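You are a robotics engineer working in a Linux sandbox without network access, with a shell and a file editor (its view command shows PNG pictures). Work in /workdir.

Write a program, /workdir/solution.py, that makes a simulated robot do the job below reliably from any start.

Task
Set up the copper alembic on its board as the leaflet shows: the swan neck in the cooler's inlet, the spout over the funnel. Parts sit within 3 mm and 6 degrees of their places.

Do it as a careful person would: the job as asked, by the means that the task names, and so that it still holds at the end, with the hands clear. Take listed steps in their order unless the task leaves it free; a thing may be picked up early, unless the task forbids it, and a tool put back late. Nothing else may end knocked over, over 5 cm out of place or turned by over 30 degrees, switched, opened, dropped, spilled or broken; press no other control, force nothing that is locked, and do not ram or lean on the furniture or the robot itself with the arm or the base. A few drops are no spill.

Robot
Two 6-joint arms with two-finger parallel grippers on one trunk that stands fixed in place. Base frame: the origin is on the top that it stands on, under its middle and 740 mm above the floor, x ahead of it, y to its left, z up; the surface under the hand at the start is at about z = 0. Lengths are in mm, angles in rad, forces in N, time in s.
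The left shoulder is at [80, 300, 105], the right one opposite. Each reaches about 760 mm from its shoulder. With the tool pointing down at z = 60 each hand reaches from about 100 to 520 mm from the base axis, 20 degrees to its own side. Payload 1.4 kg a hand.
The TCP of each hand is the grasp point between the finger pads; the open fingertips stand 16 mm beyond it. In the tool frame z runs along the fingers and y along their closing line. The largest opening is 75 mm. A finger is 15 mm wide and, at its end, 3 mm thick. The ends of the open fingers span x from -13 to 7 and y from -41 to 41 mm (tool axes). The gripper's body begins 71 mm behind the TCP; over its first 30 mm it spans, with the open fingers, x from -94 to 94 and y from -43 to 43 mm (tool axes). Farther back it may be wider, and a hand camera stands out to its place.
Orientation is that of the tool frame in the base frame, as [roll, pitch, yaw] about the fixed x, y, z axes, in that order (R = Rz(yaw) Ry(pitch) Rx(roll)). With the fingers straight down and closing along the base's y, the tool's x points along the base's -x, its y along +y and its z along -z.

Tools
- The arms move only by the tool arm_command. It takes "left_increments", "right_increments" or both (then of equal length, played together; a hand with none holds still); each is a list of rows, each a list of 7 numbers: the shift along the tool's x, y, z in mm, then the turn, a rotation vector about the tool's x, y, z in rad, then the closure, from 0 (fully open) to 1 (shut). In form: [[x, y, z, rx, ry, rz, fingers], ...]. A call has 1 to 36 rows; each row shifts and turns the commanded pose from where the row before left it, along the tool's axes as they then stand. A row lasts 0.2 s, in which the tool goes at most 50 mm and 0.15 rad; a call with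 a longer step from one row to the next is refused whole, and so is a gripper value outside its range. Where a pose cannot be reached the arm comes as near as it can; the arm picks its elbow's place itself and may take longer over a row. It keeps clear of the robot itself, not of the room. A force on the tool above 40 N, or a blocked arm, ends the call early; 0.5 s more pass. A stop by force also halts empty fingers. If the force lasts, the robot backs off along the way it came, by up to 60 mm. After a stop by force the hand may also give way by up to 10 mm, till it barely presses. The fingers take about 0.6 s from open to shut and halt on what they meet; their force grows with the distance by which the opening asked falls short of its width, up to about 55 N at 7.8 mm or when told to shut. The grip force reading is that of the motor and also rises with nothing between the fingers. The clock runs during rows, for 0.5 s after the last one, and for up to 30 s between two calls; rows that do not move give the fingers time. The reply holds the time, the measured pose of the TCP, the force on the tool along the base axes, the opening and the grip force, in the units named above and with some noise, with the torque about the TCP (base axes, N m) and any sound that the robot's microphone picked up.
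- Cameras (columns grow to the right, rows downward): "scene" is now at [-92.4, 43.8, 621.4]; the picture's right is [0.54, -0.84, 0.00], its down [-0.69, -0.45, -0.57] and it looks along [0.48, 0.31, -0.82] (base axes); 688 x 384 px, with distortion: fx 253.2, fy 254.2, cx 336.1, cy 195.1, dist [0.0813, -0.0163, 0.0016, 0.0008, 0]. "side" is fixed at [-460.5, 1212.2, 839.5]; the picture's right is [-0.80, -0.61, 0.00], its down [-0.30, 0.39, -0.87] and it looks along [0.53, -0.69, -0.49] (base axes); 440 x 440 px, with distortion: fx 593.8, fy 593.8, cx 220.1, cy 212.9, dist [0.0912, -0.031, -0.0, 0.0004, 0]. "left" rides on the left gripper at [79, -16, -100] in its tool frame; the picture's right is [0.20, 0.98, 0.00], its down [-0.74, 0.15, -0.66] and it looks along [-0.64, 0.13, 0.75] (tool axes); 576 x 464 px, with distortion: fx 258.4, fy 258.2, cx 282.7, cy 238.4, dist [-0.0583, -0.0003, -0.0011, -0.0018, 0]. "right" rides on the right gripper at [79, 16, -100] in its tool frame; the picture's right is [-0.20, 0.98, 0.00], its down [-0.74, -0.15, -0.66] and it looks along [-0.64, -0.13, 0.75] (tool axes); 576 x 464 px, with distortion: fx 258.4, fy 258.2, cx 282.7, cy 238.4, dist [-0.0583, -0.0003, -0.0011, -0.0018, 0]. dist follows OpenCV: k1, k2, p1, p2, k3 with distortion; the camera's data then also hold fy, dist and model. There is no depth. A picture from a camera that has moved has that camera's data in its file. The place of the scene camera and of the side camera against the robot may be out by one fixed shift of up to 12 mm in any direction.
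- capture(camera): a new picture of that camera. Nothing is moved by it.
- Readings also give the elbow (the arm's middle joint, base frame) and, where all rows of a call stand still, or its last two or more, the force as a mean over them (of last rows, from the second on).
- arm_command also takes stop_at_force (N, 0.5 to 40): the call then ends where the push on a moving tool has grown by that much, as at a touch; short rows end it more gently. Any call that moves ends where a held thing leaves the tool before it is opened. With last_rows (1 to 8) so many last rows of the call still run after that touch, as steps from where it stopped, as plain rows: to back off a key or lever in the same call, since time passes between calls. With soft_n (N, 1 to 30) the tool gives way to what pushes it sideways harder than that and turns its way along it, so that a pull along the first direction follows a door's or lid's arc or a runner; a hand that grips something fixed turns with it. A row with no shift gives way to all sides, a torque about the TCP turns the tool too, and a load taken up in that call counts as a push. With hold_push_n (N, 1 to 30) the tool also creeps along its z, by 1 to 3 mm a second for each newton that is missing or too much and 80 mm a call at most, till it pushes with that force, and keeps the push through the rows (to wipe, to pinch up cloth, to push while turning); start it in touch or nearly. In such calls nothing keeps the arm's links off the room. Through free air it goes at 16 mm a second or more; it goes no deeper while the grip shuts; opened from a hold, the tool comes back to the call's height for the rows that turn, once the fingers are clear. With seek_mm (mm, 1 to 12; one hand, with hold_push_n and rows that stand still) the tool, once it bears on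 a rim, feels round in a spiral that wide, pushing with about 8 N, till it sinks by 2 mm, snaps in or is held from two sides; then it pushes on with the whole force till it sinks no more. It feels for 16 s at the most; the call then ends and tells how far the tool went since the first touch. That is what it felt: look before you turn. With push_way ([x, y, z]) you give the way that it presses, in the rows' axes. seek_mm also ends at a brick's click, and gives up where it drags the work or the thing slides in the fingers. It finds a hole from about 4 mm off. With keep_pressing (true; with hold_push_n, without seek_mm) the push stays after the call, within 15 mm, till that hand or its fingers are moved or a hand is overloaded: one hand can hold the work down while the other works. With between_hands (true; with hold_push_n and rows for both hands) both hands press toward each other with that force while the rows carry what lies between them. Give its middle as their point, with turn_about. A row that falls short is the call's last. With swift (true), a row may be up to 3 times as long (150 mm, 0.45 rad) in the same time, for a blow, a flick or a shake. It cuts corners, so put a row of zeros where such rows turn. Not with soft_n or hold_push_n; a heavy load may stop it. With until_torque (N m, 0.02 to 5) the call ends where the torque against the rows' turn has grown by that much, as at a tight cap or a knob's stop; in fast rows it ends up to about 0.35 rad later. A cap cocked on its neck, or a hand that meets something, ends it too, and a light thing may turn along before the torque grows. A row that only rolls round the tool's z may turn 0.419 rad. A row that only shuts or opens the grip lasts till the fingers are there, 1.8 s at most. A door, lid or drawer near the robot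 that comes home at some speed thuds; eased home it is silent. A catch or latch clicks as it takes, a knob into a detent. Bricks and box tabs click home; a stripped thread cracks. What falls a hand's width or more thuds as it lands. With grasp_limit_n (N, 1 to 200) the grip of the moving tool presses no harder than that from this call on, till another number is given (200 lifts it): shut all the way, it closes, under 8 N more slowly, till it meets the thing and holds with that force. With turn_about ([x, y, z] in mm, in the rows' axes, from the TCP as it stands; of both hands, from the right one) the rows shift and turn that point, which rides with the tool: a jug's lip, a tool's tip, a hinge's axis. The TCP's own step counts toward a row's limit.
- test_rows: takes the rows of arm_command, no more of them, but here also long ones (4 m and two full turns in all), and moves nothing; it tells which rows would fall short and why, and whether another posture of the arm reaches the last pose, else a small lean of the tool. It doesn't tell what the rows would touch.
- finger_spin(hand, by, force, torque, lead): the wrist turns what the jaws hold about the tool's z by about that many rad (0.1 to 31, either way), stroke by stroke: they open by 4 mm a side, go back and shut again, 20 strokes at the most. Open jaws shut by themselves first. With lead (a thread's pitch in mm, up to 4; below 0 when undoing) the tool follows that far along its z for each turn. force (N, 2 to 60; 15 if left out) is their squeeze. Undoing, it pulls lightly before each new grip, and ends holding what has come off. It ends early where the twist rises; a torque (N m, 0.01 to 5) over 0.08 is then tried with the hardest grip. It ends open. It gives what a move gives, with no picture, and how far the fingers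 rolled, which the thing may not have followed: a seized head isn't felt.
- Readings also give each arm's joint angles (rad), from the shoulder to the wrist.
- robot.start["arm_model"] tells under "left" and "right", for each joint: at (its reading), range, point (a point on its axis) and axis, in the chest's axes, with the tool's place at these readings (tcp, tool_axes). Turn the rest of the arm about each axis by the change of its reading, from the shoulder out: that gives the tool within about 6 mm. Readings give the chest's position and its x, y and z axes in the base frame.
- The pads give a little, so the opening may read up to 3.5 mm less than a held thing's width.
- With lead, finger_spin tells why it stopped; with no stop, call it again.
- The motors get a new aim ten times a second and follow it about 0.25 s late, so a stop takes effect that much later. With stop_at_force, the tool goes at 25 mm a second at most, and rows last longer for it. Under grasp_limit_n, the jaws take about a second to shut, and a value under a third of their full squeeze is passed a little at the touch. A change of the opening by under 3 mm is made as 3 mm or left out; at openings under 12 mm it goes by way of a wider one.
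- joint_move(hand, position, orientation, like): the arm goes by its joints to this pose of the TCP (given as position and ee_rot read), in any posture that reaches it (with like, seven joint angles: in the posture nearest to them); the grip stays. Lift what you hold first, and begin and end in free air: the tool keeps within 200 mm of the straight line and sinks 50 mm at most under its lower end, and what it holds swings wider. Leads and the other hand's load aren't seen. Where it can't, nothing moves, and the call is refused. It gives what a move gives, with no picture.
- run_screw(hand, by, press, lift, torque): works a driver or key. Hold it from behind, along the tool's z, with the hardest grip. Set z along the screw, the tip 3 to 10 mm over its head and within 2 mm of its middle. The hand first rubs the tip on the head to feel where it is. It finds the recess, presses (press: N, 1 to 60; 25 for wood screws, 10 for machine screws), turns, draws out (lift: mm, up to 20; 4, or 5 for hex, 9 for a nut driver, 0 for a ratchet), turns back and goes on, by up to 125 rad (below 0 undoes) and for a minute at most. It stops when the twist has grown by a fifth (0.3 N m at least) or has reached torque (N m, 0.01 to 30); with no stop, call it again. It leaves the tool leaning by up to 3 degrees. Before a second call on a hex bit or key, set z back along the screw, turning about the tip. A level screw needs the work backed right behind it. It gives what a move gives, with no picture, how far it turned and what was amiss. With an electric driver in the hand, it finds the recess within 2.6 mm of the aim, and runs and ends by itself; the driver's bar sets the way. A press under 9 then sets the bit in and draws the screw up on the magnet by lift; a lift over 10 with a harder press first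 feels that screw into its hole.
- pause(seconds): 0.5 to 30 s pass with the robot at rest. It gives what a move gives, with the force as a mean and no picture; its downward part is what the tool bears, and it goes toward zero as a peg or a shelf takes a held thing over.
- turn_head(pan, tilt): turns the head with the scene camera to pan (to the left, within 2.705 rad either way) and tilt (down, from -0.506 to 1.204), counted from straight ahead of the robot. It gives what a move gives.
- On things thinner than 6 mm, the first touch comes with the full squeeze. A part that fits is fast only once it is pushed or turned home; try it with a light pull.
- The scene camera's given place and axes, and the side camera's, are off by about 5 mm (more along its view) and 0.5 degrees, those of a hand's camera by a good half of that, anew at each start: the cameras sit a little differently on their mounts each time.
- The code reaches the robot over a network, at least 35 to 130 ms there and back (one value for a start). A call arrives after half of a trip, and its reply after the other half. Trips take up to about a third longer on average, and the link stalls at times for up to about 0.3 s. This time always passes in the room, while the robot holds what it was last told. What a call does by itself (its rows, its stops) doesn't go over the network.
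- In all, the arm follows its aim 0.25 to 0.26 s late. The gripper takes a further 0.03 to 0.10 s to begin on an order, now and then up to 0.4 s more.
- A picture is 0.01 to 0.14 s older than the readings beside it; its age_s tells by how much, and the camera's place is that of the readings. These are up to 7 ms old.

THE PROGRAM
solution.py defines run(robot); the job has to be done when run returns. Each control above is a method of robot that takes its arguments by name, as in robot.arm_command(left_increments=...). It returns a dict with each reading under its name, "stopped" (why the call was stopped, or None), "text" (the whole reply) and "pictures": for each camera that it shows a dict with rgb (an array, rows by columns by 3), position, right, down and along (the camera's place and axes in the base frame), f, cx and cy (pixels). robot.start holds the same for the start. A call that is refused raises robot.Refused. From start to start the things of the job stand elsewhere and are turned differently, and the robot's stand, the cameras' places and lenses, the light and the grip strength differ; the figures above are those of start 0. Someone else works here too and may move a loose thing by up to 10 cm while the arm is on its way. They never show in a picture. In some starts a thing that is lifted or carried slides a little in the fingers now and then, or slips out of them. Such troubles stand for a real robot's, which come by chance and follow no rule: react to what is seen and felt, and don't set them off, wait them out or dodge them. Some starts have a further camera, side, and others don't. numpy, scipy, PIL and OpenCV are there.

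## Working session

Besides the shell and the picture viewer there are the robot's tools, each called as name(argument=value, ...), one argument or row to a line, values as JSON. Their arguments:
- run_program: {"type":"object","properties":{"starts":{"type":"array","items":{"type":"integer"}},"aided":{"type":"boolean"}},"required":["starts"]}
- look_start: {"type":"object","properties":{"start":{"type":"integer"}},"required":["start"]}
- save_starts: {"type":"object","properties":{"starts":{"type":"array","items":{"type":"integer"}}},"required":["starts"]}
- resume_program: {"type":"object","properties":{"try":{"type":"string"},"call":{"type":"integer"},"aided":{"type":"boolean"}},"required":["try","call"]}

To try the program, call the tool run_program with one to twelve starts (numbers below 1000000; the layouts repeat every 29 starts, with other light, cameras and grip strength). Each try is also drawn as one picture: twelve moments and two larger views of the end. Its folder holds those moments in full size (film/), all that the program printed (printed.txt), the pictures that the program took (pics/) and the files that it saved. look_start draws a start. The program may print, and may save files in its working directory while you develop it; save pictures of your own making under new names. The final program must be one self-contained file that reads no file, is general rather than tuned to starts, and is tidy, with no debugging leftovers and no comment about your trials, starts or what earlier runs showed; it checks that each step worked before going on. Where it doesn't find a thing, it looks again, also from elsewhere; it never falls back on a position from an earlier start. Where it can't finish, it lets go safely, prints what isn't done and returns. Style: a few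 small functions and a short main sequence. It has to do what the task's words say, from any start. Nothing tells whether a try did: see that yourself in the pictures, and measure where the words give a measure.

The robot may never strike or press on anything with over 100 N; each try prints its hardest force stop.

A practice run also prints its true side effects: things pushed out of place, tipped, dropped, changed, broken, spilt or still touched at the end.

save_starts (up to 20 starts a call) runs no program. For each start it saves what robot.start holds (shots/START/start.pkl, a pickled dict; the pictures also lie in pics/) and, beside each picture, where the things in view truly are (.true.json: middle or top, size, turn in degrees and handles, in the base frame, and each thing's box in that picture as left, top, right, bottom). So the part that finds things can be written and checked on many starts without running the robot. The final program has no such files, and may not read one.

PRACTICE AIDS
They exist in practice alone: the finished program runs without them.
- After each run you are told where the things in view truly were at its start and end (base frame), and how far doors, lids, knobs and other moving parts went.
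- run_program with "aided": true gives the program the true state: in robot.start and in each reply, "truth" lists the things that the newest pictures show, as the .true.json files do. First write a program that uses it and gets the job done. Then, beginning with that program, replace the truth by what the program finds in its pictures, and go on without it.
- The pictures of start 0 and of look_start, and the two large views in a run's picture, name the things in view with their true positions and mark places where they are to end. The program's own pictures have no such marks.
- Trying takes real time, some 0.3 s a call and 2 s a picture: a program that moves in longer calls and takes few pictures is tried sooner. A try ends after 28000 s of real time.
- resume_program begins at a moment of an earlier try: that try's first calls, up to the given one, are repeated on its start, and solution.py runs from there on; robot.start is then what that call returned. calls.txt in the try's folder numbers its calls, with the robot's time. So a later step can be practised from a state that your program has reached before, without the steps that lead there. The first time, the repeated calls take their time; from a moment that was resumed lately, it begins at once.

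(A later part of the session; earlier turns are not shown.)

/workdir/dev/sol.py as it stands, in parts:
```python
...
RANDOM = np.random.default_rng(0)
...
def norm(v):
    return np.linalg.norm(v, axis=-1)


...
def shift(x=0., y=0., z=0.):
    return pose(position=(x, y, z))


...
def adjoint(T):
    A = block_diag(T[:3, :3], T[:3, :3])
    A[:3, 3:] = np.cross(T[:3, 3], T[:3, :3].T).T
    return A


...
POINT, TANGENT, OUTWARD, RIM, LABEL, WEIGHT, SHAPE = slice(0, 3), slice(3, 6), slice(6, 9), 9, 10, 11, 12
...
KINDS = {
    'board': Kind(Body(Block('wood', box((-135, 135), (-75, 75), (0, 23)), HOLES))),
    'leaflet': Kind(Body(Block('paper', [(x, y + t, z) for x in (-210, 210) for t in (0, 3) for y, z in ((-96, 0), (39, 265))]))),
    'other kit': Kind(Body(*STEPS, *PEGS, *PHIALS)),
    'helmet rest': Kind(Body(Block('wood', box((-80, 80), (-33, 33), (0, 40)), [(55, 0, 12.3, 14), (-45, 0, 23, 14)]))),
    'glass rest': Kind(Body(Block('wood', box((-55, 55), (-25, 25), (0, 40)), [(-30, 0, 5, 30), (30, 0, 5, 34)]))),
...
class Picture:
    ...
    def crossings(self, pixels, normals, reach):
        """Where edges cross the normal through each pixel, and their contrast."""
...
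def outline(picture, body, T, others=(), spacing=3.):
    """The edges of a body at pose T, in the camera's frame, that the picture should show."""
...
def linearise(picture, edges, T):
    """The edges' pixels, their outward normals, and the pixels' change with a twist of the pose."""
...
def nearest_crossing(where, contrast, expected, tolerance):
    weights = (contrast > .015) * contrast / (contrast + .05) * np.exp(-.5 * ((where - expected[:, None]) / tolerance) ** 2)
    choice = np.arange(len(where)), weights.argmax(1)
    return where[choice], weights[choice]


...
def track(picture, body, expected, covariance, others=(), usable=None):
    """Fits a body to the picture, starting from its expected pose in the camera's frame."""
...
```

View /tmp/a.png

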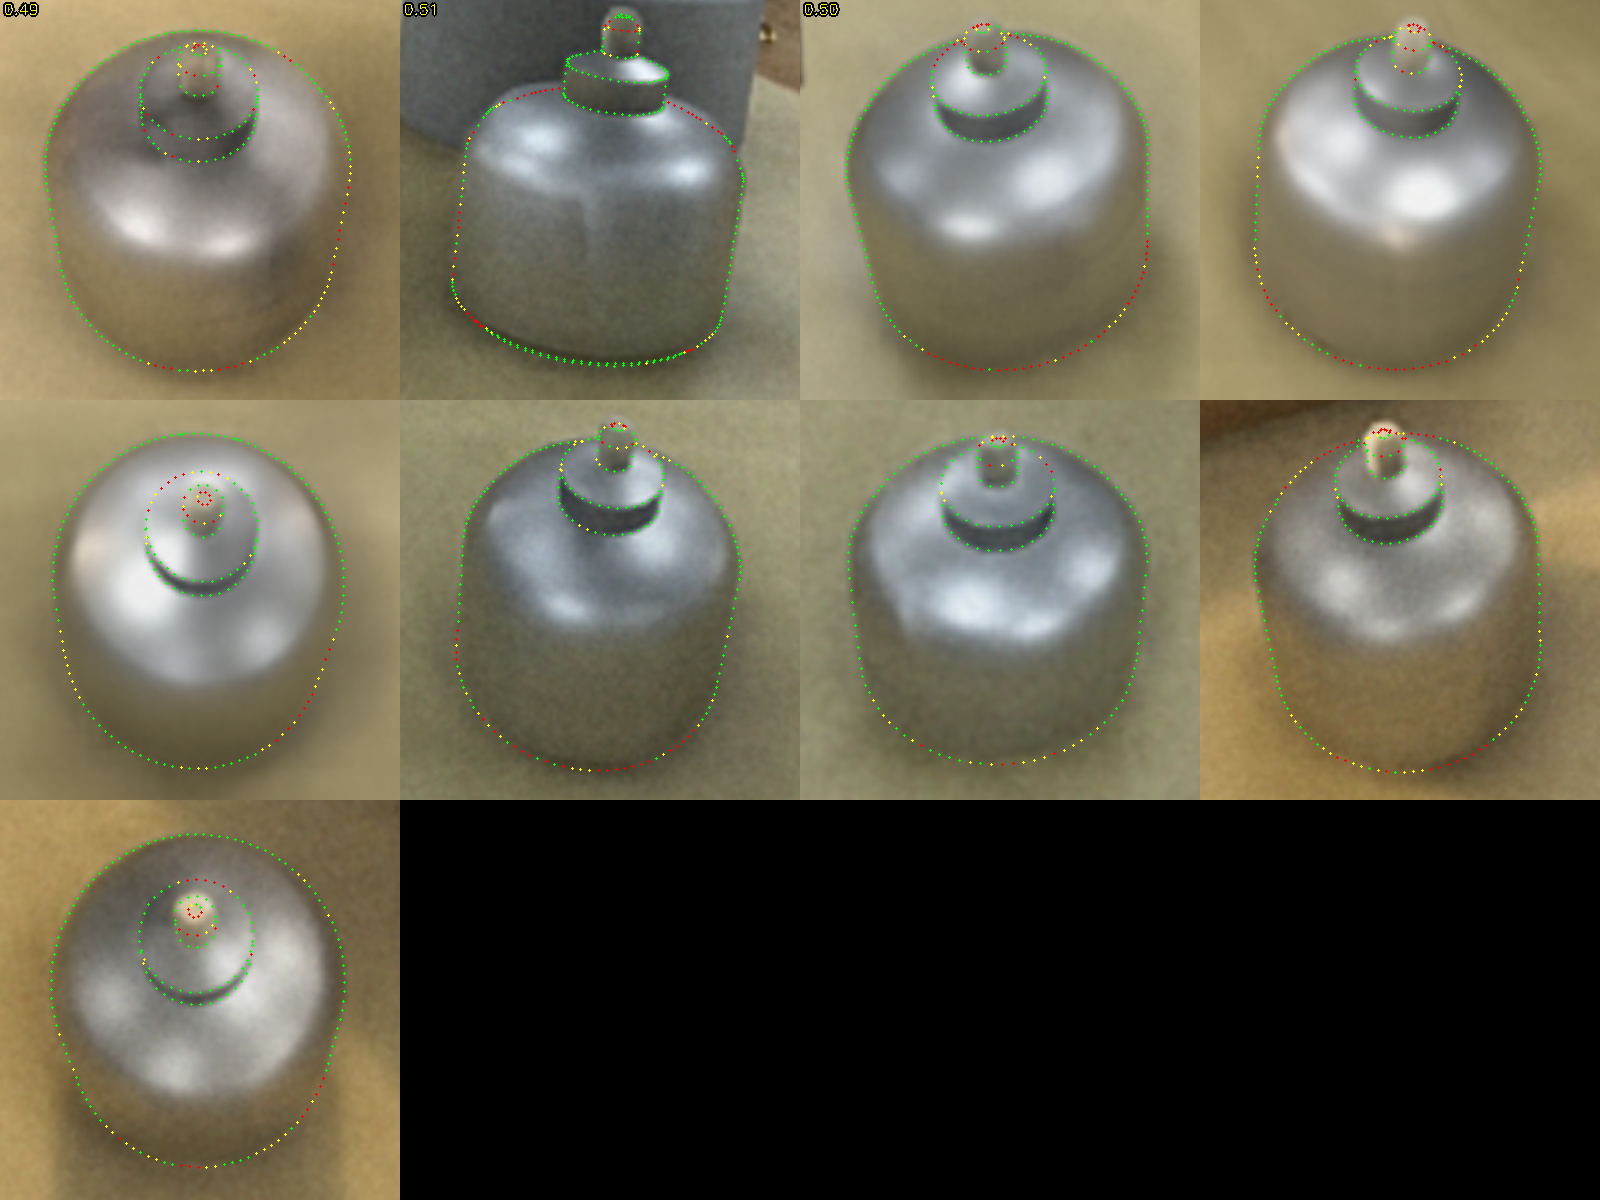

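```bash
cd /workdir; export OMP_NUM_THREADS=1 OPENBLAS_NUM_THREADS=1; cat > /tmp/q2.py <<'E'
import sys; sys.path.insert(0,'/workdir/dev')
from geo2 import *
V=pickle.load(open('/tmp/V.pkl','rb'));res={}
def measures(pic,body,m,others):
    E=outline(pic,body,m.T,others)
    if len(E)<25: return None
    uv,n,J=linearise(pic,E,m.T);W=E[:,WEIGHT]/E[:,WEIGHT].sum()
    want=np.c_[n[:,0]**2-n[:,1]**2,2*n[:,0]*n[:,1]]
    g=cv2.remap(pic.grain,uv[None].astype('f4'),None,cv2.INTER_LINEAR)[0]
    a=(g*want).sum(1)
    q=[]
    for d in (-4,-2.5,2.5,4):
        y,w=nearest_crossing(*pic.crossings(uv+d*n,n,3),np.zeros(len(E)),.6);q.append(w@W)
    return m.quality,a@W,m.quality-np.mean(q),(a/(norm(g)+.1))@W
for v in V:
    n=v['tag']
    if len(res.get(n,[[],[]])[0])>=14: continue
    pic=Picture(v['data']);body=KINDS[n].body;S=adjoint(v['T'])*np.array([3,3,.5,.004,.004,.02]);C=v['C']+S@S.T
    r=res.setdefault(n,[[],[]])
    x=measures(pic,body,track(pic,body,v['T'],C,v['others']),v['others'])
    if x: r[0].append(x)
    for k in range(2):
        a=RANDOM.uniform(0,7);d=RANDOM.uniform(20,80);T=v['T']@shift(d*np.cos(a),d*np.sin(a))
        x=measures(pic,body,track(pic,body,T,C,v['others']),v['others'])
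        if x: r[1].append(x)
for n,(t,f) in res.items():
    t,f=np.array(t),np.array(f);print('%-12s'%n,len(t),' | '.join('T %.2f %.2f F %.2f %.2f'%(np.sort(t[:,k])[0],np.median(t[:,k]),np.median(f[:,k]),f[:,k].max()) for k in range(4)))
E
time python /tmp/q2.py
```

```text
board        14 T 0.58 0.65 F 0.20 0.37 | T 0.88 0.93 F 0.23 0.59 | T 0.44 0.50 F 0.08 0.23 | T 0.82 0.85 F 0.25 0.65
burner       12 T 0.32 0.51 F 0.17 0.35 | T 0.40 0.62 F 0.11 0.51 | T 0.09 0.33 F 0.05 0.10 | T 0.43 0.63 F 0.13 0.57
tripod       6 T 0.71 0.75 F 0.17 0.76 | T 0.97 0.99 F 0.11 0.97 | T 0.53 0.62 F 0.06 0.57 | T 0.81 0.85 F 0.12 0.81
pot          12 T 0.57 0.64 F 0.19 0.62 | T 0.79 0.84 F 0.15 0.82 | T 0.35 0.44 F 0.04 0.44 | T 0.75 0.82 F 0.20 0.82
sieve        14 T 0.52 0.60 F 0.16 0.57 | T 0.74 0.81 F 0.09 0.84 | T 0.39 0.45 F 0.04 0.45 | T 0.73 0.77 F 0.13 0.77
column       10 T 0.27 0.64 F 0.20 0.64 | T 0.07 0.76 F 0.13 0.77 | T 0.06 0.41 F 0.05 0.39 | T 0.09 0.76 F 0.15 0.76
pillar       14 T 0.58 0.68 F 0.26 0.65 | T 0.65 0.80 F 0.17 0.73 | T 0.46 0.55 F 0.10 0.50 | T 0.62 0.72 F 0.19 0.71
bottle       12 T 0.56 0.71 F 0.16 0.26 | T 0.64 0.82 F 0.09 0.15 | T 0.39 0.53 F 0.05 0.10 | T 0.63 0.74 F 0.12 0.21
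funnel       14 T 0.53 0.70 F 0.23 0.76 | T 0.61 0.85 F 0.16 0.90 | T 0.34 0.44 F 0.06 0.49 | T 0.64 0.84 F 0.20 0.87
cooler       14 T 0.54 0.61 F 0.23 0.67 | T 0.61 0.69 F 0.16 0.81 | T 0.31 0.39 F 0.06 0.47 | T 0.67 0.72 F 0.17 0.78
helmet       14 T 0.54 0.65 F 0.18 0.53 | T 0.73 0.85 F 0.17 0.65 | T 0.38 0.48 F 0.06 0.38 | T 0.72 0.80 F 0.21 0.61
thermometer  14 T 0.64 0.69 F 0.23 0.69 | T 0.68 0.84 F 0.17 0.94 | T 0.47 0.54 F 0.11 0.56 | T 0.64 0.74 F 0.20 0.79
helmet rest  2 T 0.58 0.61 F 0.26 0.28 | T 0.85 0.88 F 0.20 0.32 | T 0.45 0.46 F 0.12 0.18 | T 0.82 0.83 F 0.20 0.34
real	0m55.398s
user	0m56.321s
sys	0m0.593s
```

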